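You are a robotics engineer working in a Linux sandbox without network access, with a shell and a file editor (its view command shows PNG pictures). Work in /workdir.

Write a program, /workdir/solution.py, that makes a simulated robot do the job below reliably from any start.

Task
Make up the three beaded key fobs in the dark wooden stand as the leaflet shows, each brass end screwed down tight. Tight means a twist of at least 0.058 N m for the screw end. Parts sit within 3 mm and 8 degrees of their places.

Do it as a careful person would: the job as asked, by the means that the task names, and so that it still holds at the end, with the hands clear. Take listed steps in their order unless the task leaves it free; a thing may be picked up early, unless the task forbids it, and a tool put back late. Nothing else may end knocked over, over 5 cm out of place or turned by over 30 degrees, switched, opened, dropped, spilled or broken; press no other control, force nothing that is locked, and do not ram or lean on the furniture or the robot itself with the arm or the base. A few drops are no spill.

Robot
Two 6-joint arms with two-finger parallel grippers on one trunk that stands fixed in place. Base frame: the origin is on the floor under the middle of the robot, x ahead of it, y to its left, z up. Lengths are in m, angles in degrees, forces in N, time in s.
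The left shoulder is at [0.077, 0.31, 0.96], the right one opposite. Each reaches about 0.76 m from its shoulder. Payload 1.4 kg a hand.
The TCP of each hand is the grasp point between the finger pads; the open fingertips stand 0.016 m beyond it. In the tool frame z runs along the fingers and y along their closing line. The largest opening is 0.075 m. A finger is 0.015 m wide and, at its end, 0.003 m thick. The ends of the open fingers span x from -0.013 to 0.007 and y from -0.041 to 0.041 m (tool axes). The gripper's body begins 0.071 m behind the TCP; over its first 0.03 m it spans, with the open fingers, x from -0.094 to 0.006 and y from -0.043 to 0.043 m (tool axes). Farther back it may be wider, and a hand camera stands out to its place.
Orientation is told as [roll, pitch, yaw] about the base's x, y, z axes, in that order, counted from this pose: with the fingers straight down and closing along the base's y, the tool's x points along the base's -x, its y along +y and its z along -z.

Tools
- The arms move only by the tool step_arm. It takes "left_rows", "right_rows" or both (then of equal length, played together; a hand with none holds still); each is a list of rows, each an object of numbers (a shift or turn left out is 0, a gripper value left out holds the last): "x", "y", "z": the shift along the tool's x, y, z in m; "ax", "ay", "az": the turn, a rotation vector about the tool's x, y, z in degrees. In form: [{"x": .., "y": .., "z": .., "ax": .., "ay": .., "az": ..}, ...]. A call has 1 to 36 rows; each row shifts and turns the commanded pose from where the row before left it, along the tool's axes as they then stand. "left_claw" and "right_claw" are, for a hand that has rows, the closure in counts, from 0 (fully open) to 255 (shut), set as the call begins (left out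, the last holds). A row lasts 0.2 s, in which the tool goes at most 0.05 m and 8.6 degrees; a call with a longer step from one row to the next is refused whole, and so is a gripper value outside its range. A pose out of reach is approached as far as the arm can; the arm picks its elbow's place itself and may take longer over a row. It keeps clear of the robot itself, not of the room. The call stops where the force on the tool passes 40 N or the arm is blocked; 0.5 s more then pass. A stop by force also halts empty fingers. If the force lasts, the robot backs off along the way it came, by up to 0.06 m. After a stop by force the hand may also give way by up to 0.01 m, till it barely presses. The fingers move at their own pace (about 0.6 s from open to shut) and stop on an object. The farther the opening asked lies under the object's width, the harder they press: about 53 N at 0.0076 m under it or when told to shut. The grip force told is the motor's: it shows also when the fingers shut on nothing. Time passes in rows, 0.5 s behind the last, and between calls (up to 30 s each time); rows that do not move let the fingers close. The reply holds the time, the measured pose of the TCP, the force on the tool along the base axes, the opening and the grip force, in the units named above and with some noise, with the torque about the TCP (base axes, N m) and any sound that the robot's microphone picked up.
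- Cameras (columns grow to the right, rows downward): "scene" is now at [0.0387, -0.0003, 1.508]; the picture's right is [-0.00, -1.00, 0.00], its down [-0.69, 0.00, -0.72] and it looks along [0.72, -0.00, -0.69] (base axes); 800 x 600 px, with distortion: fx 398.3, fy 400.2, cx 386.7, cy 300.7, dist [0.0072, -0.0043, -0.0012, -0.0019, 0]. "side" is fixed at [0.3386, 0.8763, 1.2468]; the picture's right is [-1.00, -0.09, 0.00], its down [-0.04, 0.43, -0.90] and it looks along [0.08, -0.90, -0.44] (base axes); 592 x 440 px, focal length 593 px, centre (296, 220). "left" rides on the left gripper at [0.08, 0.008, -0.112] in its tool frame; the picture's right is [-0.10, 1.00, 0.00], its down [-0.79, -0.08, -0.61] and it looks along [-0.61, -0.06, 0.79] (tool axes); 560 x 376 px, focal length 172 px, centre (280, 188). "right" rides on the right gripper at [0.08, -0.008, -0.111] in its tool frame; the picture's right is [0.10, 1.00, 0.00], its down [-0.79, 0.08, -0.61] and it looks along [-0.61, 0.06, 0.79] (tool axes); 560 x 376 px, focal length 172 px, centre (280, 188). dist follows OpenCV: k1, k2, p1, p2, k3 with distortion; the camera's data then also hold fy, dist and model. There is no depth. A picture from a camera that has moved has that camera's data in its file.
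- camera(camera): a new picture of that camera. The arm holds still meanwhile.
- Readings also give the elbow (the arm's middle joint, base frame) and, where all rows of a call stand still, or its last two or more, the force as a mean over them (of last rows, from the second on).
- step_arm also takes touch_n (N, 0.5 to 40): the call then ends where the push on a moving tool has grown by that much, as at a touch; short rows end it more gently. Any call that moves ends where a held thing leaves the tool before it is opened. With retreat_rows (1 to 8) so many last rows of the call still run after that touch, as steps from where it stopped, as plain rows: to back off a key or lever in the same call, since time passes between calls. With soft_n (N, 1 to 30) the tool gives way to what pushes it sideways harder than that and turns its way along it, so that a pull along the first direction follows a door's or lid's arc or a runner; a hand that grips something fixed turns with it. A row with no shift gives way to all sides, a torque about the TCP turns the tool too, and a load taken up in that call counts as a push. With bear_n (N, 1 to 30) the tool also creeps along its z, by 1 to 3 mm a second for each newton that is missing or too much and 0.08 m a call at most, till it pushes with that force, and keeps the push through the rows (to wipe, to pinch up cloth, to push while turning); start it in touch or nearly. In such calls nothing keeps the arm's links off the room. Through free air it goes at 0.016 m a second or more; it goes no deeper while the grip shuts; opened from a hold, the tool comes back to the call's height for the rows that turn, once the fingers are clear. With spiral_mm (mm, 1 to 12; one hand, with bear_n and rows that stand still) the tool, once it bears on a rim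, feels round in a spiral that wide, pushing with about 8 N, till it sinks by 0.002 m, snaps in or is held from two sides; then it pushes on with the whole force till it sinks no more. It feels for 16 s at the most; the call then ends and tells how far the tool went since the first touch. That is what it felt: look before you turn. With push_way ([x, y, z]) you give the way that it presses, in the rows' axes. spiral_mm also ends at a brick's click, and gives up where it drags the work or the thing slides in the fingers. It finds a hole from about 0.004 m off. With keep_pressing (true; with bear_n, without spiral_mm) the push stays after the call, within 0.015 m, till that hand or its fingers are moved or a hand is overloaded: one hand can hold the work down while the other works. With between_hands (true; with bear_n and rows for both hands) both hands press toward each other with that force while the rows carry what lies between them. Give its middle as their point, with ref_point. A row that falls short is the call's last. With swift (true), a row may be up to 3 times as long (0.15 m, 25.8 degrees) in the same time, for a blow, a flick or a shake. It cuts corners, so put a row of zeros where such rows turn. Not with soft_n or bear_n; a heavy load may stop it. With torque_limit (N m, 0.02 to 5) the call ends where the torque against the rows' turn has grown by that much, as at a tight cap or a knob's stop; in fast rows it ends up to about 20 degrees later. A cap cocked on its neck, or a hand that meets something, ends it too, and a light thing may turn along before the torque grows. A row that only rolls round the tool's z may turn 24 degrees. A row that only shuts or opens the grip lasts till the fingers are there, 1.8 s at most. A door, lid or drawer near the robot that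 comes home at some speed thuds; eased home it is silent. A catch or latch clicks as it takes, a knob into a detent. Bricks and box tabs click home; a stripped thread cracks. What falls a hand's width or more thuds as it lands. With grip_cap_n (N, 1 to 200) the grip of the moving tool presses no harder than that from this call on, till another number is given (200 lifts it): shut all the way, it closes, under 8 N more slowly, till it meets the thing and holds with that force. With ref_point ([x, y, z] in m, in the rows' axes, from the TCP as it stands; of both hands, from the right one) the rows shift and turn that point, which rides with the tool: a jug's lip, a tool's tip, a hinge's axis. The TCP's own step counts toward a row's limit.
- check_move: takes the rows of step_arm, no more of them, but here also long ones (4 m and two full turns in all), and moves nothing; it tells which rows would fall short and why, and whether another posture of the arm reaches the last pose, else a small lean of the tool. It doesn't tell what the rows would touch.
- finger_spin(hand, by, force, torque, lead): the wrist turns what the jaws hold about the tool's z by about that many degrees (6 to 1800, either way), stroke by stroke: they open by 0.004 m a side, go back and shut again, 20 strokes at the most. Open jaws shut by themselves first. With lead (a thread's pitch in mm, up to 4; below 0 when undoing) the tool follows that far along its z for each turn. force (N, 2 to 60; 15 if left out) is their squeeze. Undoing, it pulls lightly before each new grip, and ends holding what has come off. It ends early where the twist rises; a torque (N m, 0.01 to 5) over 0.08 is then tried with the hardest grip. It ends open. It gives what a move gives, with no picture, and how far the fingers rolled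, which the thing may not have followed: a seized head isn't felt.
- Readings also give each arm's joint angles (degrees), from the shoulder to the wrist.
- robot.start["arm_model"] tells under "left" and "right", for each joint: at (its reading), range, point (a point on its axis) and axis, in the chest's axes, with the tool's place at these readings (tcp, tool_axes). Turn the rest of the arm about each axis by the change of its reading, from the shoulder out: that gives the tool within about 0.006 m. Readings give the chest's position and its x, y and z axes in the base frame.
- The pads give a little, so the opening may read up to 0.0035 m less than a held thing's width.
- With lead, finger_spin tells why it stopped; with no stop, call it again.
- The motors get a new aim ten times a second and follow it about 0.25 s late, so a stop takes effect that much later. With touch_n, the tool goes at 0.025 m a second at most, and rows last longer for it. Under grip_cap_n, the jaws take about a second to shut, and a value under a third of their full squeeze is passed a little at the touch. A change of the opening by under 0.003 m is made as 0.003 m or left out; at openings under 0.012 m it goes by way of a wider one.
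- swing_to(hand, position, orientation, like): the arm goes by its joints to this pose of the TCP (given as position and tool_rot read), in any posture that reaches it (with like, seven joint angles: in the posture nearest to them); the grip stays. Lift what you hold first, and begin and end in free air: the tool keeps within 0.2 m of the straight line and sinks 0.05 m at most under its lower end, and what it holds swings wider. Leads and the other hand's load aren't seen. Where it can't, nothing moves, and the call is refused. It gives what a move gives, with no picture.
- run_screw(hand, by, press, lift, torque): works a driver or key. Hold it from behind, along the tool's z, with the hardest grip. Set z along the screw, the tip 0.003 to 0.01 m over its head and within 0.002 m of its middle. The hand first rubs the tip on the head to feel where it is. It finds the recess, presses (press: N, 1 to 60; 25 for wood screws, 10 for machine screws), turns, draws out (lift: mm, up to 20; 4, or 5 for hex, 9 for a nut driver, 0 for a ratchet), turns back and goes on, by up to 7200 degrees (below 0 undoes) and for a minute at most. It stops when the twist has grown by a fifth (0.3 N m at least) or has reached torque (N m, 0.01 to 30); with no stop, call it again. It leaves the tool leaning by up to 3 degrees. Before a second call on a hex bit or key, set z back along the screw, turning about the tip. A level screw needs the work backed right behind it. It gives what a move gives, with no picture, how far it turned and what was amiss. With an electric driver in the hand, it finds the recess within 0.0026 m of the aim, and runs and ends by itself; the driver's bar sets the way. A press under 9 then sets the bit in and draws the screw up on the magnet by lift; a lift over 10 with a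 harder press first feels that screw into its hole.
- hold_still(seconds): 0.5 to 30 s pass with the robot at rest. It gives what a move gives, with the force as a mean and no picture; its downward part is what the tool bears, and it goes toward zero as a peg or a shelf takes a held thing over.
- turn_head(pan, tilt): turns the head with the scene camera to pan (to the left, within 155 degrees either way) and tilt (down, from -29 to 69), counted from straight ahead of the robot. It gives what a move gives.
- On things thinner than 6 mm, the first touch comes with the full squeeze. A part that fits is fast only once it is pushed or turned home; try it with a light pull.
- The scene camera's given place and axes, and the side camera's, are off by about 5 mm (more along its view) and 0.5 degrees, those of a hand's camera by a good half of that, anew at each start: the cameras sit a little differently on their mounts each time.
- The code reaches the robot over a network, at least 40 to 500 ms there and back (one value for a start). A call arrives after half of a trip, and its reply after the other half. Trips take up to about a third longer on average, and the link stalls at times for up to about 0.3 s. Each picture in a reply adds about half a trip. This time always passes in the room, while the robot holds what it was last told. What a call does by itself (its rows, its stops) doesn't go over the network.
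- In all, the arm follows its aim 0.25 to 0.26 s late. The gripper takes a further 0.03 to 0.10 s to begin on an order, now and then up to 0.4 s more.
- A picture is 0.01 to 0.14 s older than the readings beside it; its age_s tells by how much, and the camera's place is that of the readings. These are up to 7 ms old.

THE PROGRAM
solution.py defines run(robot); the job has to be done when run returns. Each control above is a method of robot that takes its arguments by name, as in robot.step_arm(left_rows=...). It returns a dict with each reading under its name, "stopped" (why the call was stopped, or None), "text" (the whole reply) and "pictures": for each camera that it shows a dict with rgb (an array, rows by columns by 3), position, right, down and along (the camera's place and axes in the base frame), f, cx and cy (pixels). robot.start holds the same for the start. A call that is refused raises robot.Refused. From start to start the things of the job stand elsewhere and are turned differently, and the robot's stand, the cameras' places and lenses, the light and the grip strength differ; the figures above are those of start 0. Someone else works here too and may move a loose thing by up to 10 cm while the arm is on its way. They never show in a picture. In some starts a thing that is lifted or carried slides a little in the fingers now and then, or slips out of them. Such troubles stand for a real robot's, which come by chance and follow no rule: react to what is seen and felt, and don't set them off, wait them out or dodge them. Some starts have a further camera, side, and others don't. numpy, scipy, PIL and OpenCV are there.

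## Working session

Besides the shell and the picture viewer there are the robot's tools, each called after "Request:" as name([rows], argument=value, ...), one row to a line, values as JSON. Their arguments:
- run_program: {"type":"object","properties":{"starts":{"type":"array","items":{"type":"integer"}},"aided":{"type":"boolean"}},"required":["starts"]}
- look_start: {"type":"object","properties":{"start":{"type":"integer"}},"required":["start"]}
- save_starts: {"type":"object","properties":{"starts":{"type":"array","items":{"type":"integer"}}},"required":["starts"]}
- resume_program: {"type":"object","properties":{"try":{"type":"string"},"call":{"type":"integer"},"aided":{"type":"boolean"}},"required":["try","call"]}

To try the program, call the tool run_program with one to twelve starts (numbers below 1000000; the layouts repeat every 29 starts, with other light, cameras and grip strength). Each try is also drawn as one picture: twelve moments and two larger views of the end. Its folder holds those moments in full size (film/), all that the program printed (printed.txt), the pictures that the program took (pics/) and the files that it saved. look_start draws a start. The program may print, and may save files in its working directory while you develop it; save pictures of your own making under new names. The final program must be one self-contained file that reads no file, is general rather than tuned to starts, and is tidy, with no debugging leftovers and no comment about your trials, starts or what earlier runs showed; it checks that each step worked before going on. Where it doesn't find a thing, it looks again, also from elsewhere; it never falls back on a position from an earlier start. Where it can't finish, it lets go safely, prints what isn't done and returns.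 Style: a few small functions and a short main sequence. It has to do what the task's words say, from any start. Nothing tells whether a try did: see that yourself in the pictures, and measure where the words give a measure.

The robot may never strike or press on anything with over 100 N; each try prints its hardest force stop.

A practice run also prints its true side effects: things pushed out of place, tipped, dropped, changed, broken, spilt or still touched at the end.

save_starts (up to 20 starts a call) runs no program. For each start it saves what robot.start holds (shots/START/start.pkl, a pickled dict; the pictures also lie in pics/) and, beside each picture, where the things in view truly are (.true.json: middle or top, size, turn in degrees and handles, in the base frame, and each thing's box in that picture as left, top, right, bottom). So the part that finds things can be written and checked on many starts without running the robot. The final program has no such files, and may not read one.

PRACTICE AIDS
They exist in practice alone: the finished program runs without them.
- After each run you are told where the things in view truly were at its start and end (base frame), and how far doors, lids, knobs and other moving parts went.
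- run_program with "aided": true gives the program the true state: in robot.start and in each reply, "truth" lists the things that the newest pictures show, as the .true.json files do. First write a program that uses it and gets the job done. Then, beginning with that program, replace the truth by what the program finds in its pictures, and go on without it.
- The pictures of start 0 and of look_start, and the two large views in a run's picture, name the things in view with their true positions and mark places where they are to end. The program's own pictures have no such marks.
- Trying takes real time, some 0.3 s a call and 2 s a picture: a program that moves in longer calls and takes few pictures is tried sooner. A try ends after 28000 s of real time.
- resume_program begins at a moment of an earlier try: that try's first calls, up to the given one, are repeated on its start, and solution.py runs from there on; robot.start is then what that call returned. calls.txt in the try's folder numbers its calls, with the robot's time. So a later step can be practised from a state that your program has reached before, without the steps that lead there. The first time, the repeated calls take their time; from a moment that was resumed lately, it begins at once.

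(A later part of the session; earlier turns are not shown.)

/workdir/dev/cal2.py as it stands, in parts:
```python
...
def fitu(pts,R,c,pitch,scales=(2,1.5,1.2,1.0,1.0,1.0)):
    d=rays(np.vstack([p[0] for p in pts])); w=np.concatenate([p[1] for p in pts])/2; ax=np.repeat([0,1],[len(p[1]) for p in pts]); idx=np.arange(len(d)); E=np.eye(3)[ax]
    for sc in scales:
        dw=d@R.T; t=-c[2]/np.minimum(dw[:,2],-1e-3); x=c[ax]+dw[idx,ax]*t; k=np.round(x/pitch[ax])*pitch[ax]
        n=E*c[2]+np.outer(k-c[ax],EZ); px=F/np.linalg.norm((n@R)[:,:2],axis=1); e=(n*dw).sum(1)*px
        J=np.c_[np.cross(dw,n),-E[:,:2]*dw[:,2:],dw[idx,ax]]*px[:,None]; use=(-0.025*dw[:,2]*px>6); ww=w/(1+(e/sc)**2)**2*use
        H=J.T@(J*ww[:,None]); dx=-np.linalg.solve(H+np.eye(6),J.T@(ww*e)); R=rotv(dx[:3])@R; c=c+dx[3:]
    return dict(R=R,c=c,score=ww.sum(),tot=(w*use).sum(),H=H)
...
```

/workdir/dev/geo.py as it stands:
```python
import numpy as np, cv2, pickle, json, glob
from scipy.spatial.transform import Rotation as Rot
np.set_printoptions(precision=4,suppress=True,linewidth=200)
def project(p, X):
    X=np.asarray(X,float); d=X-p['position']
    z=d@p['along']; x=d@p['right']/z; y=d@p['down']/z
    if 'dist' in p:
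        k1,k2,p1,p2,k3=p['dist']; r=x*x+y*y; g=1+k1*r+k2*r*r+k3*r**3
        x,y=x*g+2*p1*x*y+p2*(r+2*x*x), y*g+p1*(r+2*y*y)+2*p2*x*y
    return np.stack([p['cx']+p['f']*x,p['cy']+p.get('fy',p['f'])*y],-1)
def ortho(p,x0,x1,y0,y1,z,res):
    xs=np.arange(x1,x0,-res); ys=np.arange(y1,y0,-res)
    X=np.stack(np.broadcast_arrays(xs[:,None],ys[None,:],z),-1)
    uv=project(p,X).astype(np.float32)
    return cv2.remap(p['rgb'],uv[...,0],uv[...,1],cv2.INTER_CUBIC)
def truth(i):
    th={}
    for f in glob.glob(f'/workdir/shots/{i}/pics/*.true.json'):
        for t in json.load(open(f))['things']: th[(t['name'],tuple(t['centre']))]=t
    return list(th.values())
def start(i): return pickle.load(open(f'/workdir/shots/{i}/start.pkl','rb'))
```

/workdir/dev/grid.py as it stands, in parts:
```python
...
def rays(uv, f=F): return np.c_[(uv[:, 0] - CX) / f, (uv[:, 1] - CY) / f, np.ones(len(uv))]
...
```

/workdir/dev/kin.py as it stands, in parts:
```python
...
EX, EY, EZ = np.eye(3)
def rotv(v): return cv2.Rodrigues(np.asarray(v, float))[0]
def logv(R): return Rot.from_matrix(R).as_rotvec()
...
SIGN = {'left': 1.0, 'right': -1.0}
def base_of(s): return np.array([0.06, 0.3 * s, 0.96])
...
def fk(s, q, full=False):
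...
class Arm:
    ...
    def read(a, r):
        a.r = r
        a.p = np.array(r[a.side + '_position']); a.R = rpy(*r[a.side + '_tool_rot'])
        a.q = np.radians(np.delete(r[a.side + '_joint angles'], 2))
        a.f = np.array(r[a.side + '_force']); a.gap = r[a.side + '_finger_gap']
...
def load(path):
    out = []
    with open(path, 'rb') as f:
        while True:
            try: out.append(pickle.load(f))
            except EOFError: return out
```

```bash
cd /workdir; export OMP_NUM_THREADS=1; cat > dev/cal3.py <<'EOF'
from cal2 import *
PITCH=np.array([0.02595,0.0253])
def run(st,G,g0,use_dir=False,use_tau=True,show=True):
    def res(x,raw=False):
        out=[]
        for l in G:
            k=0 if l['cam']=='left' else 1; y=x[5+24*k:29+24*k]
            q=l['q']+y[:6]+y[6:12]*l['tau']*use_tau+y[12:18]*l['dir']*use_dir
            p,R=fk(SIGN[l['cam']],q); c=p+R@(l['mp']+y[18:21]); Rc=R@l['mR']@rotv(y[21:24])
            cm=(l['f']['c']-g0)*(1+x[3]*0)+[0,0,0.741]+x[:3]
            out.append(np.r_[logv(l['f']['R']@Rc.T)/np.radians(0.1),(cm-c)/0.0005])
        if raw: return np.array(out)
        sg=np.r_[[0.02]*5,np.tile(np.r_[[0.1]*6,[0.03]*6,[0.01]*6,[0.003]*3,[0.006]*3],2)]
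        return np.r_[np.ravel(out),x/sg]
    r=least_squares(res,np.zeros(53),loss='soft_l1'); x=r.x; E=res(x,True)*[0.1,0.1,0.1,0.5,0.5,0.5]
    print(st,len(G),'dir',use_dir,'tau',use_tau,'rms',np.sqrt((E**2).mean(0)).round(2),'g',x[:3]-g0)
    if show:
      for k in (0,1):
        y=x[5+24*k:29+24*k]; print('  off',np.degrees(y[:6]).round(2),'comp deg/Nm',np.degrees(y[6:12]).round(2),'dir',np.degrees(y[12:18]).round(2),'mount',(y[18:21]*1000).round(1),np.degrees(y[21:]).round(2))
    return G,E
for st in (0,11):
    G=pickle.load(open(f'v/G{st}.pkl','rb'))
    for l in G: l['f']=fitu(l['pts'],l['f']['R'],l['f']['c']*[1.0197,1.012,1.014],PITCH,(2,2,2,1.5,1.5,1.2,1,1,1,1))
    g0=np.r_[np.median([l['f']['c'][:2]-l['pic']['position'][:2] for l in G],0),0]
    run(st,G,g0,False,False); run(st,G,g0); G,E=run(st,G,g0,True)
    if st==0: print(E.round(2))
EOF
time python3 dev/cal3.py
```

```text
0 40 dir False tau False rms [0.36 0.13 0.15 0.82 1.77 1.92] g [-0.0627 -0.0946  0.0094]
  off [ 0.97 -2.31  2.22 -0.08  0.45 -1.23] comp deg/Nm [-0.  0.  0.  0.  0. -0.] dir [-0.  0.  0.  0. -0.  0.] mount [ 1.  -0.  -1.8] [0.59 0.03 0.03]
  off [-0.45  0.32 -1.45  6.39  0.04 -2.17] comp deg/Nm [-0. -0.  0. -0. -0.  0.] dir [ 0. -0. -0. -0.  0.  0.] mount [-6.1 -4.5  2. ] [0.08 0.3  0.4 ]
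0 40 dir False tau True rms [0.36 0.15 0.12 0.69 1.85 1.36] g [-0.0609 -0.0939  0.0063]
  off [ 0.84 -3.37  4.7   0.01  0.51 -1.35] comp deg/Nm [ 0.    0.16 -0.54  0.53  2.83 -0.01] dir [-0.  0.  0. -0. -0. -0.] mount [ 0.7  0.2 -0.1] [ 0.03 -0.02 -0.02]
  off [-0.42  1.88 -5.6   6.37  0.07 -2.16] comp deg/Nm [ 0.   -0.11  0.78 -0.58  1.27  0.02] dir [-0. -0.  0.  0.  0.  0.] mount [-7.4 -4.8  2. ] [-0.1   0.31  0.42]
0 40 dir True tau True rms [0.35 0.15 0.12 0.66 1.52 1.43] g [-0.0599 -0.0936  0.0063]
  off [ 0.77 -3.16  4.05  0.04  0.52 -1.42] comp deg/Nm [ 0.    0.15 -0.46  0.45  2.35 -0.01] dir [-0.04 -0.01  0.01 -0.01 -0.04 -0.01] mount [ 0.7  0.2 -0.3] [ 0.11 -0.08 -0.06]
  off [-0.41  2.46 -6.36  6.37  0.13 -2.16] comp deg/Nm [ 0.   -0.12  0.82 -0.69  0.84  0.04] dir [-0.15  0.04  0.11  0.05 -0.01 -0.08] mount [-6.8 -4.3  0.7] [0.04 0.36 0.46]
[[ 0.   -0.23 -0.06  0.21  0.2  -0.56]
 [ 0.2  -0.02 -0.16 -0.18  0.81  0.17]
 [-0.16  0.16 -0.14  0.15 -0.49  0.66]
 [ 0.43 -0.18  0.04  0.72 -2.61 -2.02]
 [-0.12  0.2  -0.13  0.54  1.    0.59]
 [ 0.16 -0.04  0.02 -0.39 -0.21 -0.09]
 [ 0.13  0.04  0.13  0.33 -0.44 -0.67]
 [ 0.03 -0.19  0.09 -0.75  0.13 -0.5 ]
 [ 0.07  0.06  0.27  0.19 -0.9   0.27]
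 [ 0.04 -0.19  0.16 -0.27 -0.27 -0.78]
 [ 0.05  0.21  0.01  0.46 -0.26  0.08]
 [-0.03 -0.12  0.12 -0.6   1.1  -0.19]
 [-0.02  0.02 -0.14 -0.29  0.08  0.25]
 [-0.17 -0.12 -0.09 -0.99  2.43  0.94]
 [ 0.17  0.04  0.03  0.02 -0.57  0.54]
 [ 0.37 -0.21 -0.08  0.03 -1.35  0.02]
 [-0.47 -0.28  0.08 -1.96  1.71 -0.01]
 [-0.01 -0.   -0.01 -0.18 -1.09 -0.71]
 [-0.31  0.02 -0.07 -0.19 -0.14  0.1 ]
 [-0.17 -0.11  0.05 -0.88  0.52 -0.11]
 [-0.17  0.13 -0.01  0.01  0.54  0.52]
 [-0.05 -0.02  0.06 -0.36  0.28  0.17]
 [ 0.05 -0.02 -0.19 -0.07  0.17 -0.26]
 [-0.04 -0.04  0.16  0.21 -3.74 -0.32]
 [ 0.33 -0.01  0.    0.69  2.54 -0.49]
 [-0.03  0.03  0.05  0.35  0.27  0.25]
 [-0.19 -0.12  0.07  0.42 -2.94  0.39]
 [-0.07 -0.01  0.27  0.21 -1.69 -1.4 ]
 [ 0.19  0.08 -0.06  0.17  1.96  0.4 ]
 [-0.35 -0.17  0.25  0.49 -3.11  0.7 ]
 [ 0.2  -0.19 -0.12 -0.74 -0.54 -0.04]
 [-0.34  0.05 -0.03  1.52 -1.18 -0.06]
 [-1.76 -0.31  0.02 -1.33 -1.64  8.27]
 [ 0.32 -0.49 -0.07  0.31  2.39 -0.95]
 [-0.39 -0.    0.09  1.28 -3.06  0.27]
 [ 0.2  -0.03 -0.14 -1.28  0.3  -0.33]
 [-0.26 -0.01  0.01  0.08  0.59  0.16]
 [ 0.11  0.15  0.01 -0.    0.77  0.02]
 [ 0.18  0.17 -0.02 -0.19  1.61 -0.16]
 [ 0.15  0.04  0.11  0.24  0.64  0.05]]
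11 44 dir False tau False rms [0.29 0.13 0.16 0.47 1.28 1.15] g [-0.1107 -0.0908  0.0017]
  off [ 0.5  -0.7   1.07 -0.51  0.48 -1.31] comp deg/Nm [ 0.  0. -0. -0. -0. -0.] dir [-0.  0. -0. -0. -0.  0.] mount [-2.7 -2.3  2.7] [0.12 0.08 0.14]
  off [ 0.01  0.24 -0.38  2.79  0.44 -1.04] comp deg/Nm [ 0. -0.  0. -0. -0.  0.] dir [ 0.  0. -0.  0.  0. -0.] mount [-1.1 -0.1 -0.5] [-0.44  0.35  0.23]
11 44 dir False tau True rms [0.26 0.15 0.15 0.53 1.15 0.78] g [-0.1121 -0.0907  0.0023]
  off [ 0.52 -2.52  3.37 -0.28  0.39 -1.29] comp deg/Nm [ 0.    0.14 -0.39  0.45  2.86  0.  ] dir [-0.  0.  0. -0. -0. -0.] mount [-3.  -2.6  4.4] [-0.28  0.18  0.24]
  off [ 0.08 -0.35 -1.23  2.9   0.48 -1.  ] comp deg/Nm [0.   0.03 0.18 0.19 0.86 0.01] dir [-0. -0.  0. -0. -0.  0.] mount [-0.7  0.   0.1] [-0.55  0.34  0.22]
11 44 dir True tau True rms [0.27 0.14 0.09 0.49 0.96 0.74] g [-0.1102 -0.0904  0.0035]
  off [ 0.47 -2.09  2.1  -0.07  0.43 -1.37] comp deg/Nm [-0.    0.13 -0.25  0.34  2.36  0.01] dir [-0.1  -0.02 -0.03 -0.02 -0.02 -0.  ] mount [-3.6 -2.1  3.7] [-0.17  0.12  0.17]
  off [ 0.1   0.25 -3.46  3.18  0.55 -1.01] comp deg/Nm [-0.    0.01  0.48 -0.15  0.85  0.03] dir [-0.15  0.04  0.08 -0.03 -0.04 -0.06] mount [-0.9 -0.1 -1.2] [-0.35  0.41  0.26]
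real	0m37.014s
user	0m36.781s
sys	0m0.120s
```

```bash
cd /workdir; export OMP_NUM_THREADS=1; cat > v/a.py <<'EOF'
import sys; sys.path.insert(0,'dev')
from kin import *
L=load('runs/004_start0/log.pkl')
ims=[L[i]['pic']['rgb'] for i in (3,8,27,33)]
im=np.vstack([np.hstack([i[::-1,::-1] for i in ims[:2]]),np.hstack([i[::-1,::-1] for i in ims[2:]])])
cv2.imwrite('v/a.png',cv2.resize(im[...,::-1],None,fx=1.5,fy=1.5,interpolation=cv2.INTER_CUBIC))
EOF
python3 v/a.py
```

```text
(no output)
```

View /workdir/v/a.png

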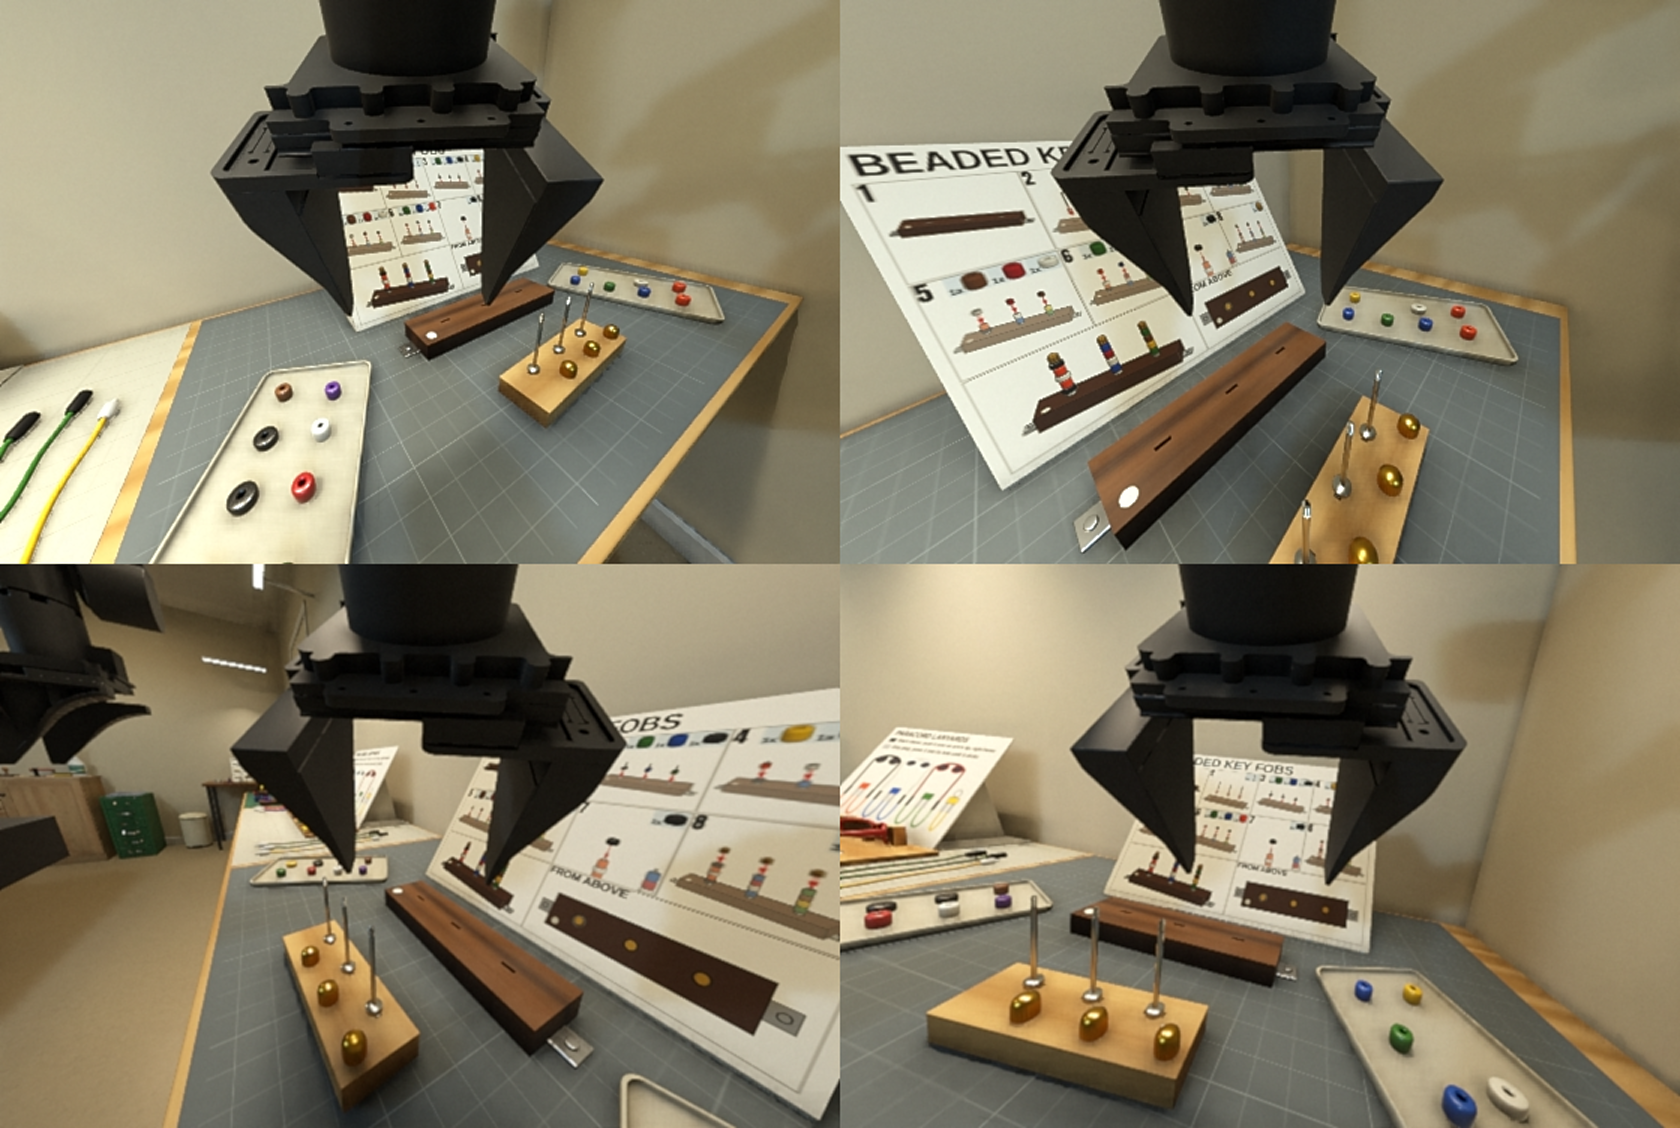

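```bash
cd /workdir; export OMP_NUM_THREADS=1; cat > dev/cal4.py <<'EOF'
from cal2 import *
PITCH=np.array([0.02593,0.02533])
def terms(pts,R,c,off,sc):
    d=rays(np.vstack([p[0] for p in pts])); w=np.concatenate([p[1] for p in pts])/2; ax=np.repeat([0,1],[len(p[1]) for p in pts]); idx=np.arange(len(d)); E=np.eye(3)[ax]
    dw=d@R.T; t=-c[2]/np.minimum(dw[:,2],-1e-3); x=c[ax]+dw[idx,ax]*t; ki=np.clip(np.round(x/PITCH[ax]).astype(int),-30,49); li=ki+30+80*ax; k=ki*PITCH[ax]+off[li]
    n=E*c[2]+np.outer(k-c[ax],EZ); px=F/np.linalg.norm((n@R)[:,:2],axis=1); e=(n*dw).sum(1)*px
    J=np.c_[np.cross(dw,n),-E[:,:2]*dw[:,2:],dw[idx,ax]]*px[:,None]; use=(-0.025*dw[:,2]*px>6); ww=w/(1+(e/sc)**2)**2*use
    return e,J,dw[:,2]*px,li,ww
out={}
for st in (0,11):
    G=pickle.load(open(f'v/G{st}.pkl','rb'))
    for l in G: l['f']=fitu(l['pts'],l['f']['R'],l['f']['c']*[1.019,1.013,1.014],PITCH,(2,2,2,1.5,1.5,1.2,1,1,1,1))
    off=np.zeros(160)
    for sc in (1.5,1.2,1,1,.8,.8,.6,.6,.5,.5,.5,.5):
        S=np.eye(160)/0.0004**2*10; b=S@off; keep=[]; tot=0; cnt=np.zeros(160)
        for l in G:
            e,J,Jo,li,ww=terms(l['pts'],l['f']['R'],l['f']['c'],off,sc); tot+=ww.sum(); cnt+=np.bincount(li,ww,160)
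            H=J.T@(J*ww[:,None]); g=J.T@(ww*e); B=np.array([np.bincount(li,J[:,i]*Jo*ww,160) for i in range(6)]); Hi=np.linalg.inv(H)
            S+=np.diag(np.bincount(li,Jo*Jo*ww,160))-B.T@Hi@B; b+=np.bincount(li,Jo*ww*e,160)-B.T@Hi@g; keep.append((Hi,g,B))
        do=-np.linalg.solve(S,b); off+=do
        for l,(Hi,g,B) in zip(G,keep):
            dx=-Hi@(g+B@do); l['f']['R']=rotv(dx[:3])@l['f']['R']; l['f']['c']=l['f']['c']+dx[3:]
        print(sc,tot.round(),end='; ')
    print()
    for a in (0,1):
        k=np.nonzero(cnt[80*a:80*a+80]>150)[0]; print(a,k[0]-30,(off[80*a+k]*1000).round(2).tolist())
    pickle.dump((G,off),open(f'v/H{st}.pkl','wb'))
EOF
time python3 dev/cal4.py
cat > dev/cal5.py <<'EOF'
exec(open('dev/cal3.py').read().split('for st in')[0])
for st in (0,11):
    G,off=pickle.load(open(f'v/H{st}.pkl','rb'))
    g0=np.r_[np.median([l['f']['c'][:2]-l['pic']['position'][:2] for l in G],0),0]
    run(st,G,g0,False,False); run(st,G,g0); G,E=run(st,G,g0,True)
    if st==0: print(E.round(2))
EOF
python3 dev/cal5.py
```

```text
1.5 97022.0; 1.2 99730.0; 1 98686.0; 1 98724.0; 0.8 97000.0; 0.8 97025.0; 0.6 94025.0; 0.6 94049.0; 0.5 91577.0; 0.5 91579.0; 0.5 91584.0; 0.5 91587.0; 
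0 17 [-0.26, -0.15, -0.02, -0.23, -0.26, 0.09, 0.1, -0.0, 0.2, -0.25, 0.17, -0.16, 0.27, 0.34, -0.19, 0.08, 0.11, 0.12]
1 -11 [-0.13, 0.31, 0.76, -0.47, -0.26, 0.13, 0.31, -0.3, -0.15, 0.15, 0.5, -0.49, -0.23, 0.16, 0.52, -0.44, -0.19, 0.15, 0.48, -0.35, -0.13, 0.16, 0.48, -0.52, -0.34, 0.07, 0.53, -0.63, -0.44, -0.02, 0.38]
1.5 104517.0; 1.2 107013.0; 1 105940.0; 1 105964.0; 0.8 104101.0; 0.8 104106.0; 0.6 100723.0; 0.6 100714.0; 0.5 97848.0; 0.5 97833.0; 0.5 97882.0; 0.5 97991.0; 
0 21 [-0.18, -0.1, 0.0, -0.17, -0.33, 0.09, 0.16, 0.0, 0.24, -0.21, 0.17, -0.08, 0.23, 0.26, -0.11, 0.01]
1 -11 [-0.16, 0.26, 0.66, -0.48, -0.25, 0.18, 0.46, -0.39, -0.2, 0.13, 0.5, -0.49, -0.22, 0.14, 0.48, -0.45, -0.19, 0.15, 0.43, -0.38, -0.14, 0.17, 0.56, -0.42, -0.25, 0.06, 0.45, -0.58, -0.42, -0.01, 0.41]
0 40 dir False tau False rms [0.35 0.09 0.14 0.65 1.74 2.02] g [-0.0616 -0.0939  0.0091]
  off [ 0.81 -2.14  1.94  0.16  0.4  -1.37] comp deg/Nm [ 0.  0. -0. -0. -0. -0.] dir [-0.  0. -0.  0. -0.  0.] mount [ 1.1 -0.1 -1.7] [0.49 0.01 0.02]
  off [-0.42  0.45 -1.51  6.33  0.   -2.11] comp deg/Nm [-0. -0. -0. -0.  0.  0.] dir [ 0. -0. -0.  0.  0.  0.] mount [-6.6 -4.5  1.8] [0.09 0.26 0.35]
0 40 dir False tau True rms [0.35 0.14 0.11 0.54 1.8  1.48] g [-0.0603 -0.0936  0.0051]
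  off [ 0.74 -3.2   4.45 -0.02  0.43 -1.43] comp deg/Nm [-0.    0.15 -0.52  0.61  2.24 -0.01] dir [ 0.  0.  0. -0.  0. -0.] mount [1.5 0.1 0.2] [ 0.05 -0.01 -0.  ]
  off [-0.43  2.08 -5.4   6.25  0.04 -2.15] comp deg/Nm [-0.   -0.12  0.76 -0.67  1.36  0.02] dir [ 0. -0.  0.  0. -0.  0.] mount [-7.3 -4.6  2. ] [-0.1  0.3  0.4]
0 40 dir True tau True rms [0.34 0.14 0.1  0.49 1.45 1.55] g [-0.0593 -0.0933  0.0055]
  off [ 0.67 -3.04  3.75  0.08  0.45 -1.5 ] comp deg/Nm [ 0.    0.15 -0.43  0.51  1.81 -0.01] dir [-0.03 -0.01  0.   -0.02 -0.03 -0.01] mount [ 1.3  0.1 -0. ] [ 0.12 -0.06 -0.04]
  off [-0.43  2.52 -6.38  6.34  0.09 -2.16] comp deg/Nm [-0.   -0.13  0.86 -0.84  0.87  0.04] dir [-0.16  0.03  0.1   0.02 -0.03 -0.08] mount [-7.1 -4.3  0.7] [0.01 0.34 0.44]
[[ 0.05 -0.24 -0.06  0.21 -0.1  -0.35]
 [ 0.16 -0.04 -0.15 -0.22  0.49  0.29]
 [-0.1   0.19 -0.1   0.14 -0.48  0.82]
 [ 0.4  -0.04  0.03  0.88 -2.58 -1.16]
 [-0.16  0.16 -0.11  0.31  1.11  0.79]
 [ 0.07 -0.1   0.01 -0.45  0.01 -0.19]
 [ 0.09  0.06  0.12  0.27 -0.41 -0.63]
 [ 0.01 -0.18  0.09 -0.6   0.14 -0.44]
 [ 0.05  0.03  0.26 -0.08 -0.73  0.02]
 [ 0.   -0.17  0.14 -0.11 -0.38 -0.71]
 [ 0.02  0.12  0.02  0.1  -0.28 -0.04]
 [-0.06 -0.1   0.12 -0.37  1.13  0.01]
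 [-0.03 -0.01 -0.13 -0.23  0.18  0.11]
 [ 0.03 -0.06 -0.08 -0.49  1.46  0.88]
 [ 0.12  0.01  0.01  0.11 -0.14  0.32]
 [ 0.28 -0.3  -0.08 -0.23 -1.3  -0.36]
 [-0.44 -0.22  0.09 -1.63  1.79  0.08]
 [ 0.01  0.01  0.01 -0.01 -1.29 -0.58]
 [-0.21  0.07 -0.03 -0.06 -0.28  0.35]
 [-0.15 -0.07  0.06 -0.62  0.3   0.09]
 [-0.2   0.06 -0.   -0.12  0.55  0.24]
 [-0.02  0.    0.06 -0.14  0.25  0.26]
 [ 0.07 -0.01 -0.17  0.    0.07 -0.28]
 [-0.08 -0.07  0.16  0.16 -3.26 -0.23]
 [ 0.34 -0.01 -0.    0.53  2.61 -0.44]
 [-0.01  0.07  0.05  0.22  0.19  0.23]
 [-0.2  -0.18  0.03  0.22 -2.59  0.43]
 [-0.09 -0.02  0.23  0.1  -1.13 -1.47]
 [ 0.2   0.11 -0.04  0.24  2.12  0.52]
 [-0.39 -0.15  0.21  0.46 -2.56  0.97]
 [ 0.2  -0.18 -0.1  -0.55 -0.46 -0.05]
 [-0.29  0.02 -0.03  1.15 -1.13 -0.14]
 [-1.75 -0.08  0.08 -0.14 -2.69  9.25]
 [ 0.3  -0.4  -0.07  0.27  2.31 -0.76]
 [-0.38 -0.04  0.09  0.88 -2.78  0.23]
 [ 0.21 -0.01 -0.12 -1.11  0.4  -0.39]
 [-0.3   0.01  0.01  0.19  0.89  0.34]
 [ 0.11  0.16 -0.01 -0.01  1.11  0.01]
 [ 0.18  0.27 -0.02 -0.07  1.64 -0.17]
 [ 0.13  0.    0.08  0.07  0.99 -0.1 ]]
11 44 dir False tau False rms [0.27 0.09 0.17 0.44 1.2  0.99] g [-0.1103 -0.091   0.0013]
  off [ 0.51 -0.71  1.09 -0.52  0.43 -1.28] comp deg/Nm [ 0.  0.  0. -0. -0. -0.] dir [ 0. -0.  0. -0. -0. -0.] mount [-2.7 -2.   2.8] [0.19 0.12 0.16]
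  off [ 0.04  0.24 -0.36  2.76  0.5  -1.01] comp deg/Nm [-0. -0.  0.  0.  0.  0.] dir [-0.  0. -0.  0.  0. -0.] mount [-0.9 -0.4 -0.7] [-0.39  0.38  0.26]
11 44 dir False tau True rms [0.25 0.12 0.15 0.44 1.11 0.52] g [-0.1117 -0.091   0.0022]
  off [ 0.59 -2.5   3.67 -0.21  0.45 -1.22] comp deg/Nm [-0.    0.15 -0.46  0.47  2.6   0.  ] dir [-0. -0. -0. -0.  0.  0.] mount [-3.1 -2.   4.1] [-0.21  0.16  0.19]
  off [ 0.09 -0.3  -1.46  2.95  0.52 -0.98] comp deg/Nm [0.   0.03 0.22 0.15 1.05 0.01] dir [-0.  0.  0.  0. -0.  0.] mount [-0.7 -0.2 -0.3] [-0.53  0.37  0.25]
11 44 dir True tau True rms [0.26 0.1  0.09 0.38 0.97 0.49] g [-0.1099 -0.0907  0.0036]
  off [ 0.52 -2.07  2.64  0.    0.47 -1.31] comp deg/Nm [ 0.    0.13 -0.37  0.37  2.13  0.01] dir [-0.1  -0.01 -0.01 -0.01 -0.02 -0.02] mount [-3.6 -1.8  3.2] [-0.09  0.09  0.13]
  off [ 0.11  0.17 -3.77  3.31  0.54 -1.  ] comp deg/Nm [-0.    0.02  0.54 -0.21  0.99  0.03] dir [-0.15  0.03  0.08 -0.04 -0.04 -0.05] mount [-1.  -0.5 -1.5] [-0.36  0.4   0.28]
real	0m1.317s
user	0m1.126s
sys	0m0.131s
```

```bash
cd /workdir; export OMP_NUM_THREADS=1; cat > dev/cal6.py <<'EOF'
from cal2 import *
def run(st,G,g0,use,show=True):
    N=42
    for side in SIGN:
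        qm=np.mean([l['q'] for l in G if l['cam']==side],0)
        for l in G:
            if l['cam']==side: l['dq']=l['q']-qm
    def res(x,raw=False):
        out=[]
        for l in G:
            k=0 if l['cam']=='left' else 1; y=x[8+N*k:8+N+N*k]
            q=l['q']+y[:6]+y[6:12]*l['tau']*('tau' in use)+y[12:18]*l['dir']*('dir' in use)+y[24:30]*l['dq']*('gain' in use)+y[30:36]*np.tanh(l['tau']/0.05)*('sign' in use)+y[36:42]*l['dq']**2*('sq' in use)
            p,R=fk(SIGN[l['cam']],q); c=p+R@(l['mp']+y[18:21]); Rc=R@l['mR']@rotv(y[21:24])
            T=rotv(x[5:8]*('tilt' in use))
            cm=T@((l['f']['c']-g0-[.5,0,0])*(1+x[3]*('scale' in use)))+[0.5,0,0.741]+x[:3]
            out.append(np.r_[logv(T@l['f']['R']@Rc.T)/np.radians(0.1),(cm-c)/0.0005])
        if raw: return np.array(out)
        sg=np.r_[[0.02]*8,np.tile(np.r_[[0.1]*6,[0.01]*6,[0.01]*6,[0.003]*3,[0.006]*3,[0.02]*6,[0.01]*6,[0.02]*6],2)]
        return np.r_[np.ravel(out),x/sg]
    r=least_squares(res,np.zeros(8+2*N),loss='soft_l1',max_nfev=12); x=r.x; E=res(x,True)*[0.1,0.1,0.1,0.5,0.5,0.5]
    print(st,len(G),use,'mad',(1.25*np.abs(E).mean(0)).round(2),'g',x[:3]-g0,'scale',x[3].round(4),'tilt',np.degrees(x[5:8]).round(2))
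    if show:
      for k in (0,1):
        y=x[8+N*k:8+N+N*k]; print('  off',np.degrees(y[:6]).round(2),'mount',(y[18:21]*1000).round(1),np.degrees(y[21:24]).round(2))
        print('     ',*[(n,(v).round(2).tolist()) for n,v in [('tau',np.degrees(y[6:12])),('dir',np.degrees(y[12:18])),('gain',y[24:30]*100),('sign',np.degrees(y[30:36])),('sq',np.degrees(y[36:42]))] if n in use])
    return G,E
for st in (0,11):
    G,off=pickle.load(open(f'v/H{st}.pkl','rb'))
    g0=np.r_[np.median([l['f']['c'][:2]-l['pic']['position'][:2] for l in G],0),0]
    for use in ('scale tilt','gain','sign','gain sign dir scale','gain sign dir tau sq scale tilt'): run(st,G,g0,use)
EOF
time python3 dev/cal6.py
```

```text
0 40 scale tilt mad [0.41 0.2  0.15 1.72 1.96 2.03] g [-0.0546 -0.0949 -0.0032] scale 0.0017 tilt [ 0.11 -0.42 -0.46]
  off [ 0.65 -0.08  0.24 -0.04  0.28 -1.01] mount [4.3 1.9 2.4] [-0.01 -0.49  0.85]
     
  off [ 0.01  1.11  1.14  1.51  0.06 -0.61] mount [ -6.5 -11.4  -1. ] [ 1.39  0.58 -0.17]
     
0 40 gain mad [0.36 0.12 0.13 1.75 2.14 1.86] g [-0.0559 -0.0934 -0.0039] scale -0.0 tilt [ 0. -0.  0.]
  off [ 0.48 -0.03  0.31  0.07  0.2  -0.85] mount [4.6 1.9 2.4] [ 0.1  -0.42  0.7 ]
      ('gain', [-0.08, 0.22, -0.04, -0.21, -0.21, -0.14])
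  off [ 0.17  1.19  1.14  1.5  -0.   -0.74] mount [ -8.7 -11.9   0.1] [ 1.41  0.71 -0.24]
      ('gain', [-0.4, -0.4, 0.01, 0.34, 0.01, -0.26])
0 40 sign mad [0.27 0.18 0.15 1.29 2.2  1.95] g [-0.0561 -0.0936 -0.0058] scale 0.0 tilt [-0. -0.  0.]
  off [ 0.48 -0.08  0.45 -0.09  0.28 -0.86] mount [4.  1.5 3.5] [-0.11 -0.44  0.67]
      ('sign', [0.0, -0.08, 0.44, -0.09, 0.23, -0.0])
  off [ 0.07  0.59  0.4   1.29  0.03 -0.8 ] mount [ -8.5 -12.    4.1] [ 1.04  0.74 -0.25]
      ('sign', [-0.0, 0.57, 0.39, 1.27, -0.11, -0.0])
0 40 gain sign dir scale mad [0.25 0.12 0.1  1.06 2.   1.51] g [-0.0562 -0.0937 -0.0049] scale 0.0013 tilt [-0.  0.  0.]
  off [ 0.51 -0.14  0.44 -0.05  0.27 -0.86] mount [4.  1.4 3. ] [-0.05 -0.44  0.67]
      ('dir', [-0.07, 0.01, 0.01, -0.01, -0.03, -0.02]) ('gain', [0.04, 0.36, -0.09, -0.34, -0.14, 0.07]) ('sign', [0.0, -0.14, 0.43, -0.05, 0.17, -0.0])
  off [ 0.1   0.66  0.41  1.14  0.03 -0.83] mount [ -8.7 -12.2   0.8] [ 1.05  0.73 -0.3 ]
      ('dir', [-0.13, -0.31, -0.29, 0.08, 0.03, -0.18]) ('gain', [-0.13, -0.73, -0.06, 0.54, 0.07, -0.25]) ('sign', [0.0, 0.65, 0.4, 1.12, -0.04, 0.0])
0 40 gain sign dir tau sq scale tilt mad [0.48 0.3  0.91 2.44 1.85 3.69] g [-0.0576 -0.0921 -0.0057] scale -0.0016 tilt [ 0.05  0.01 -0.19]
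  off [ 0.36 -0.02  0.03 -0.08  0.19 -0.53] mount [5.  2.4 2.5] [-0.09 -0.16  0.53]
      ('tau', [-0.0, -0.01, 0.14, -0.02, 0.0, 0.0]) ('dir', [0.03, 0.0, -0.01, -0.01, -0.04, -0.11]) ('gain', [0.01, 0.07, -0.04, -0.07, -0.01, -0.02]) ('sign', [0.0, -0.02, 0.03, -0.08, 0.02, 0.0]) ('sq', [0.01, -0.0, 0.01, 0.01, 0.0, -0.04])
  off [ 0.1   0.07  0.06  0.28  0.03 -0.39] mount [-9.2 -9.1 -4.7] [ 0.33  0.27 -0.19]
      ('tau', [-0.0, 0.23, 0.29, 0.19, 0.0, -0.0]) ('dir', [-0.16, -0.12, -0.01, 0.04, -0.02, 0.02]) ('gain', [-0.06, -0.09, 0.0, 0.08, -0.0, -0.01]) ('sign', [0.0, 0.07, 0.06, 0.28, 0.02, -0.0]) ('sq', [0.0, 0.01, 0.03, 0.05, -0.0, -0.01])
11 44 scale tilt mad [0.08 0.07 0.13 0.43 0.55 0.51] g [-0.1143 -0.0966 -0.0114] scale 0.0055 tilt [-0.02  1.21 -1.07]
  off [ 0.86  1.06  0.2  -0.37 -0.02 -0.97] mount [-3.1  0.1  4.8] [ 0.21 -0.59  0.49]
     
  off [-0.89  0.84  0.79  1.87  0.05 -0.4 ] mount [ 1.5  0.5 -1.3] [-0.07  0.44 -0.04]
     
11 44 gain mad [0.27 0.12 0.13 0.48 1.03 0.58] g [-0.1091 -0.0899 -0.0017] scale 0.0 tilt [-0.  0.  0.]
  off [ 0.33 -0.27  0.53 -0.19  0.41 -0.79] mount [-1.4 -0.8  4.6] [-0.   -0.3   0.64]
      ('gain', [-0.18, 0.66, -0.29, -0.48, -0.66, -0.2])
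  off [ 0.17  0.42  0.28  1.19  0.42 -0.52] mount [-1.  -1.7 -2.2] [ 0.38  0.57 -0.08]
      ('gain', [-1.22, -0.67, -0.24, 0.42, 0.23, -1.09])
11 44 sign mad [0.32 0.11 0.16 0.84 1.5  0.96] g [-0.109  -0.0901 -0.0022] scale 0.0 tilt [-0.  0.  0.]
  off [ 0.39  0.02  0.11 -0.06  0.33 -0.71] mount [-0.9 -0.3  4.1] [-0.05 -0.21  0.72]
      ('sign', [-0.0, 0.02, 0.1, -0.06, 0.1, 0.0])
  off [ 0.19  0.21  0.26  0.51  0.08 -0.43] mount [-1.4 -2.5 -2.2] [ 0.33  0.36 -0.22]
      ('sign', [-0.0, 0.2, 0.25, 0.51, -0.03, 0.0])
11 44 gain sign dir scale mad [0.3  0.12 0.09 0.71 1.13 0.78] g [-0.1087 -0.0902 -0.0021] scale 0.0001 tilt [-0. -0.  0.]
  off [ 0.43  0.    0.1  -0.06  0.32 -0.73] mount [-1.  -0.3  4.3] [-0.02 -0.23  0.73]
      ('dir', [-0.11, 0.04, 0.0, -0.02, -0.03, -0.04]) ('gain', [0.1, 0.18, -0.12, -0.14, -0.06, -0.08]) ('sign', [0.0, 0.0, 0.1, -0.06, 0.08, -0.0])
  off [ 0.22  0.24  0.25  0.48  0.08 -0.44] mount [-1.5 -2.7 -2.8] [ 0.35  0.36 -0.23]
      ('dir', [-0.14, -0.09, -0.07, 0.03, 0.01, -0.09]) ('gain', [-0.18, -0.17, -0.04, 0.19, 0.03, -0.18]) ('sign', [-0.0, 0.24, 0.24, 0.47, 0.01, 0.0])
11 44 gain sign dir tau sq scale tilt mad [0.11 0.07 0.08 0.44 0.39 0.36] g [-0.1142 -0.0936 -0.008 ] scale -0.0008 tilt [ 0.    0.91 -0.69]
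  off [ 0.71 -0.02  0.03 -0.15  0.06 -0.82] mount [-3.2 -0.4  5.3] [-0.08 -0.44  0.62]
      ('tau', [0.0, 0.05, 0.13, 0.02, 0.05, 0.0]) ('dir', [-0.11, -0.04, -0.01, -0.01, -0.02, -0.01]) ('gain', [0.35, 0.15, -0.32, -0.33, -0.24, -0.09]) ('sign', [0.0, -0.02, 0.03, -0.14, 0.15, 0.0]) ('sq', [0.05, 0.01, 0.02, 0.04, 0.02, -0.08])
  off [-0.3   0.17  0.01  0.63  0.17 -0.32] mount [ 1.6 -0.1 -2. ] [ 0.24  0.4  -0.05]
      ('tau', [-0.0, 0.05, 0.11, 0.32, -0.01, 0.0]) ('dir', [-0.11, -0.07, -0.02, -0.03, 0.01, -0.07]) ('gain', [-0.23, -0.4, -0.05, 0.36, 0.09, -0.48]) ('sign', [0.0, 0.16, 0.01, 0.61, 0.01, 0.0]) ('sq', [-0.02, 0.08, 0.0, 0.05, -0.0, -0.09])
real	0m43.917s
user	0m43.836s
sys	0m0.056s
```

```bash
cd /workdir; export OMP_NUM_THREADS=1; cat > dev/cal7.py <<'EOF'
from cal2 import *
def model(l,y,use):
    s=SIGN[l['cam']]; B=np.hstack([np.eye(6),np.diag(l['tau'])*('tau' in use),np.diag(l['dir'])*('dir' in use),np.diag(l['dq'])*('gain' in use),np.diag(np.tanh(l['tau']/0.05))*('sign' in use)])
    p,R,P,A=fk(s,l['q']+B@y[12:],True); c=p+R@(l['mp']+y[6:9]); Rc=R@l['mR']@rotv(y[9:12]); b=base_of(s); T=rotv(y[:3])
    J=np.zeros((6,len(y))); J[:3,:3]=np.eye(3); J[3:,:3]=np.cross(np.eye(3),c-b).T; J[3:,3:6]=np.eye(3); J[3:,6:9]=R; J[:3,9:12]=Rc
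    J[:,12:]=np.vstack([A.T,np.cross(A,c-P).T])@B
    return T@Rc,T@(c-b)+b+y[3:6],J
def run(G,g0,use):
    qm=np.mean([l['q'] for l in G],0)
    for l in G: l['dq']=l['q']-qm
    sg=np.r_[[0.02]*3,[0.02]*3,[0.003]*3,[0.006]*3,[0.05]*6,[0.003]*6,[0.005]*6,[0.01]*6,[0.005]*6]; y=np.zeros(len(sg)); W=1/np.r_[[np.radians(0.1)]*3,[0.0005]*3]
    for it in range(12):
        H=np.diag(sg**-2.); g=-y/sg**2; E=[]
        for l in G:
            R,c,J=model(l,y,use); e=np.r_[logv(l['f']['R']@R.T),l['f']['c']-g0+[0,0,0.741]-c]*W; E.append(e); w=1/(1+e@e/20) if it>2 else 1; J=J*W[:,None]
            H+=w*J.T@J; g+=w*J.T@e
        y+=np.linalg.solve(H,g)
    E=np.array(E)*[.1,.1,.1,.5,.5,.5]
    print(G[0]['cam'],use,'mad',(1.48*np.median(np.abs(E),0)).round(2),'base',np.degrees(y[:3]).round(2),(y[3:6]*1000).round(1),'mount',(y[6:9]*1000).round(1),np.degrees(y[9:12]).round(2),'off',np.degrees(y[12:18]).round(2))
    if use: print('      ',*[(n,(v).round(2).tolist()) for n,v in [('tau',np.degrees(y[18:24])),('dir',np.degrees(y[24:30])),('gain',y[30:36]*100),('sign',np.degrees(y[36:42]))] if n in use])
for st in (0,11):
    G,off=pickle.load(open(f'v/H{st}.pkl','rb'))
    g0=np.r_[np.median([l['f']['c'][:2]-l['pic']['position'][:2] for l in G],0),0]; print(st,g0)
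    for side in SIGN:
        for use in ('','dir','dir tau sign gain'): run([l for l in G if l['cam']==side],g0,use)
EOF
time python3 dev/cal7.py
```

```text
0 [0.0543 0.0946 0.    ]
left  mad [0.04 0.05 0.16 0.29 0.66 0.33] base [ 0.06 -0.94 -0.01] [-1.9 -3.2 -0.8] mount [ 1.1  0.4 -0.1] [ 0.45 -0.27 -0.19] off [ 0.03  0.51  0.63 -0.36 -0.01 -1.83]
left dir mad [0.03 0.06 0.06 0.24 0.39 0.28] base [ 0.01 -0.94 -0.01] [-2.9 -2.8  0.2] mount [1.  0.5 0. ] [ 0.48 -0.28 -0.2 ] off [ 0.08  0.75  0.51 -0.49  0.06 -1.82]
       ('dir', [-0.09, -0.01, -0.01, -0.01, -0.04, -0.04])
left dir tau sign gain mad [0.03 0.03 0.04 0.2  0.38 0.19] base [-0.03 -0.98 -0.01] [-2.1 -3.3 -0.6] mount [0.8 0.5 1.2] [ 0.2  -0.24 -0.17] off [ 0.07  0.06  0.09 -0.06  0.06 -1.86]
       ('tau', [0.0, 0.05, 0.08, 0.09, 0.01, -0.0]) ('dir', [-0.08, -0.03, -0.0, -0.0, -0.02, -0.0]) ('gain', [-0.01, -0.17, -0.11, -0.21, -0.38, -0.01]) ('sign', [0.0, 0.0, 0.0, -0.0, 0.11, -0.0])
right  mad [0.05 0.08 0.08 0.46 0.97 0.38] base [ 0.16 -1.14 -0.03] [17.6 -3.   0.8] mount [ 0.2 -0.8  2.5] [0.33 0.18 0.14] off [-0.17  1.13  0.57  4.5  -0.3  -1.71]
right dir mad [0.07 0.09 0.08 0.37 0.38 0.48] base [ 0.22 -1.17 -0.03] [16.  -2.9 -0.7] mount [-0.5 -1.3  1.9] [0.28 0.21 0.18] off [-0.16  1.38  0.14  4.76 -0.21 -1.75]
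       ('dir', [-0.11, -0.04, -0.03, -0.01, -0.08, -0.07])
right dir tau sign gain mad [0.04 0.03 0.03 0.29 0.32 0.32] base [ 0.19 -1.17 -0.03] [17.4 -1.6 -3.3] mount [-0.3 -2.1  2.4] [0.14 0.12 0.14] off [-0.17  0.76 -0.02  5.27 -0.33 -1.77]
       ('tau', [0.0, 0.01, 0.04, 0.07, 0.01, 0.0]) ('dir', [-0.11, -0.03, 0.01, 0.01, -0.02, -0.03]) ('gain', [0.3, 0.06, -0.67, -0.68, -0.29, -0.11]) ('sign', [0.0, 0.01, -0.0, 0.05, 0.14, 0.01])
11 [0.1085 0.0873 0.    ]
left  mad [0.06 0.05 0.14 0.32 0.83 0.41] base [ 0.05 -1.06  0.01] [-4.8  1.9 -1. ] mount [-4.2 -1.6  2.9] [ 0.21 -0.08  0.01] off [-0.06  1.22 -0.24 -0.22 -0.03 -1.57]
left dir mad [0.05 0.06 0.06 0.18 0.36 0.26] base [-0.06 -1.05  0.  ] [-6.2  2.3  0. ] mount [-4.3 -1.5  2.9] [ 0.3  -0.1  -0.01] off [-0.01  1.56 -0.49 -0.37  0.08 -1.59]
       ('dir', [-0.13, 0.02, 0.01, -0.0, -0.04, -0.06])
left dir tau sign gain mad [0.04 0.03 0.03 0.24 0.23 0.25] base [-0.04 -1.05  0.  ] [-5.3  1.9 -1.2] mount [-4.4 -1.4  3.6] [ 0.07 -0.06  0.02] off [-0.01  0.96 -0.87  0.06  0.06 -1.6 ]
       ('tau', [0.0, 0.03, 0.07, 0.04, 0.02, -0.0]) ('dir', [-0.14, -0.01, 0.0, 0.0, -0.01, -0.01]) ('gain', [0.3, 0.07, 0.04, -0.11, -1.16, -0.19]) ('sign', [0.0, 0.01, -0.01, 0.0, -0.0, -0.0])
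right  mad [0.05 0.07 0.1  0.35 0.97 0.33] base [ 0.13 -1.64  0.04] [7.5 0.9 1.5] mount [ 1.6  1.3 -1.7] [-0.07  0.15  0.06] off [ 0.25  1.41  0.83  1.71 -0.13 -0.55]
right dir mad [0.05 0.07 0.07 0.22 0.26 0.2 ] base [ 0.19 -1.66  0.04] [6.4 0.8 1.4] mount [ 1.3  1.1 -2.1] [-0.06  0.18  0.09] off [ 0.27  1.69  0.59  1.7  -0.05 -0.58]
       ('dir', [-0.11, -0.03, -0.04, 0.01, -0.07, -0.05])
right dir tau sign gain mad [0.02 0.02 0.03 0.14 0.28 0.12] base [ 0.2  -1.65  0.04] [ 7.3  1.6 -1.6] mount [ 1.3  0.8 -1.8] [-0.18  0.2   0.11] off [ 0.26  0.9   0.47  2.31 -0.   -0.6 ]
       ('tau', [0.0, 0.04, -0.0, 0.03, 0.01, 0.0]) ('dir', [-0.1, -0.02, 0.01, 0.01, -0.03, -0.02]) ('gain', [0.02, -0.04, -0.31, -0.48, -0.33, -0.14]) ('sign', [0.0, 0.01, 0.0, 0.02, 0.06, 0.0])
real	0m0.945s
user	0m0.837s
sys	0m0.076s
```

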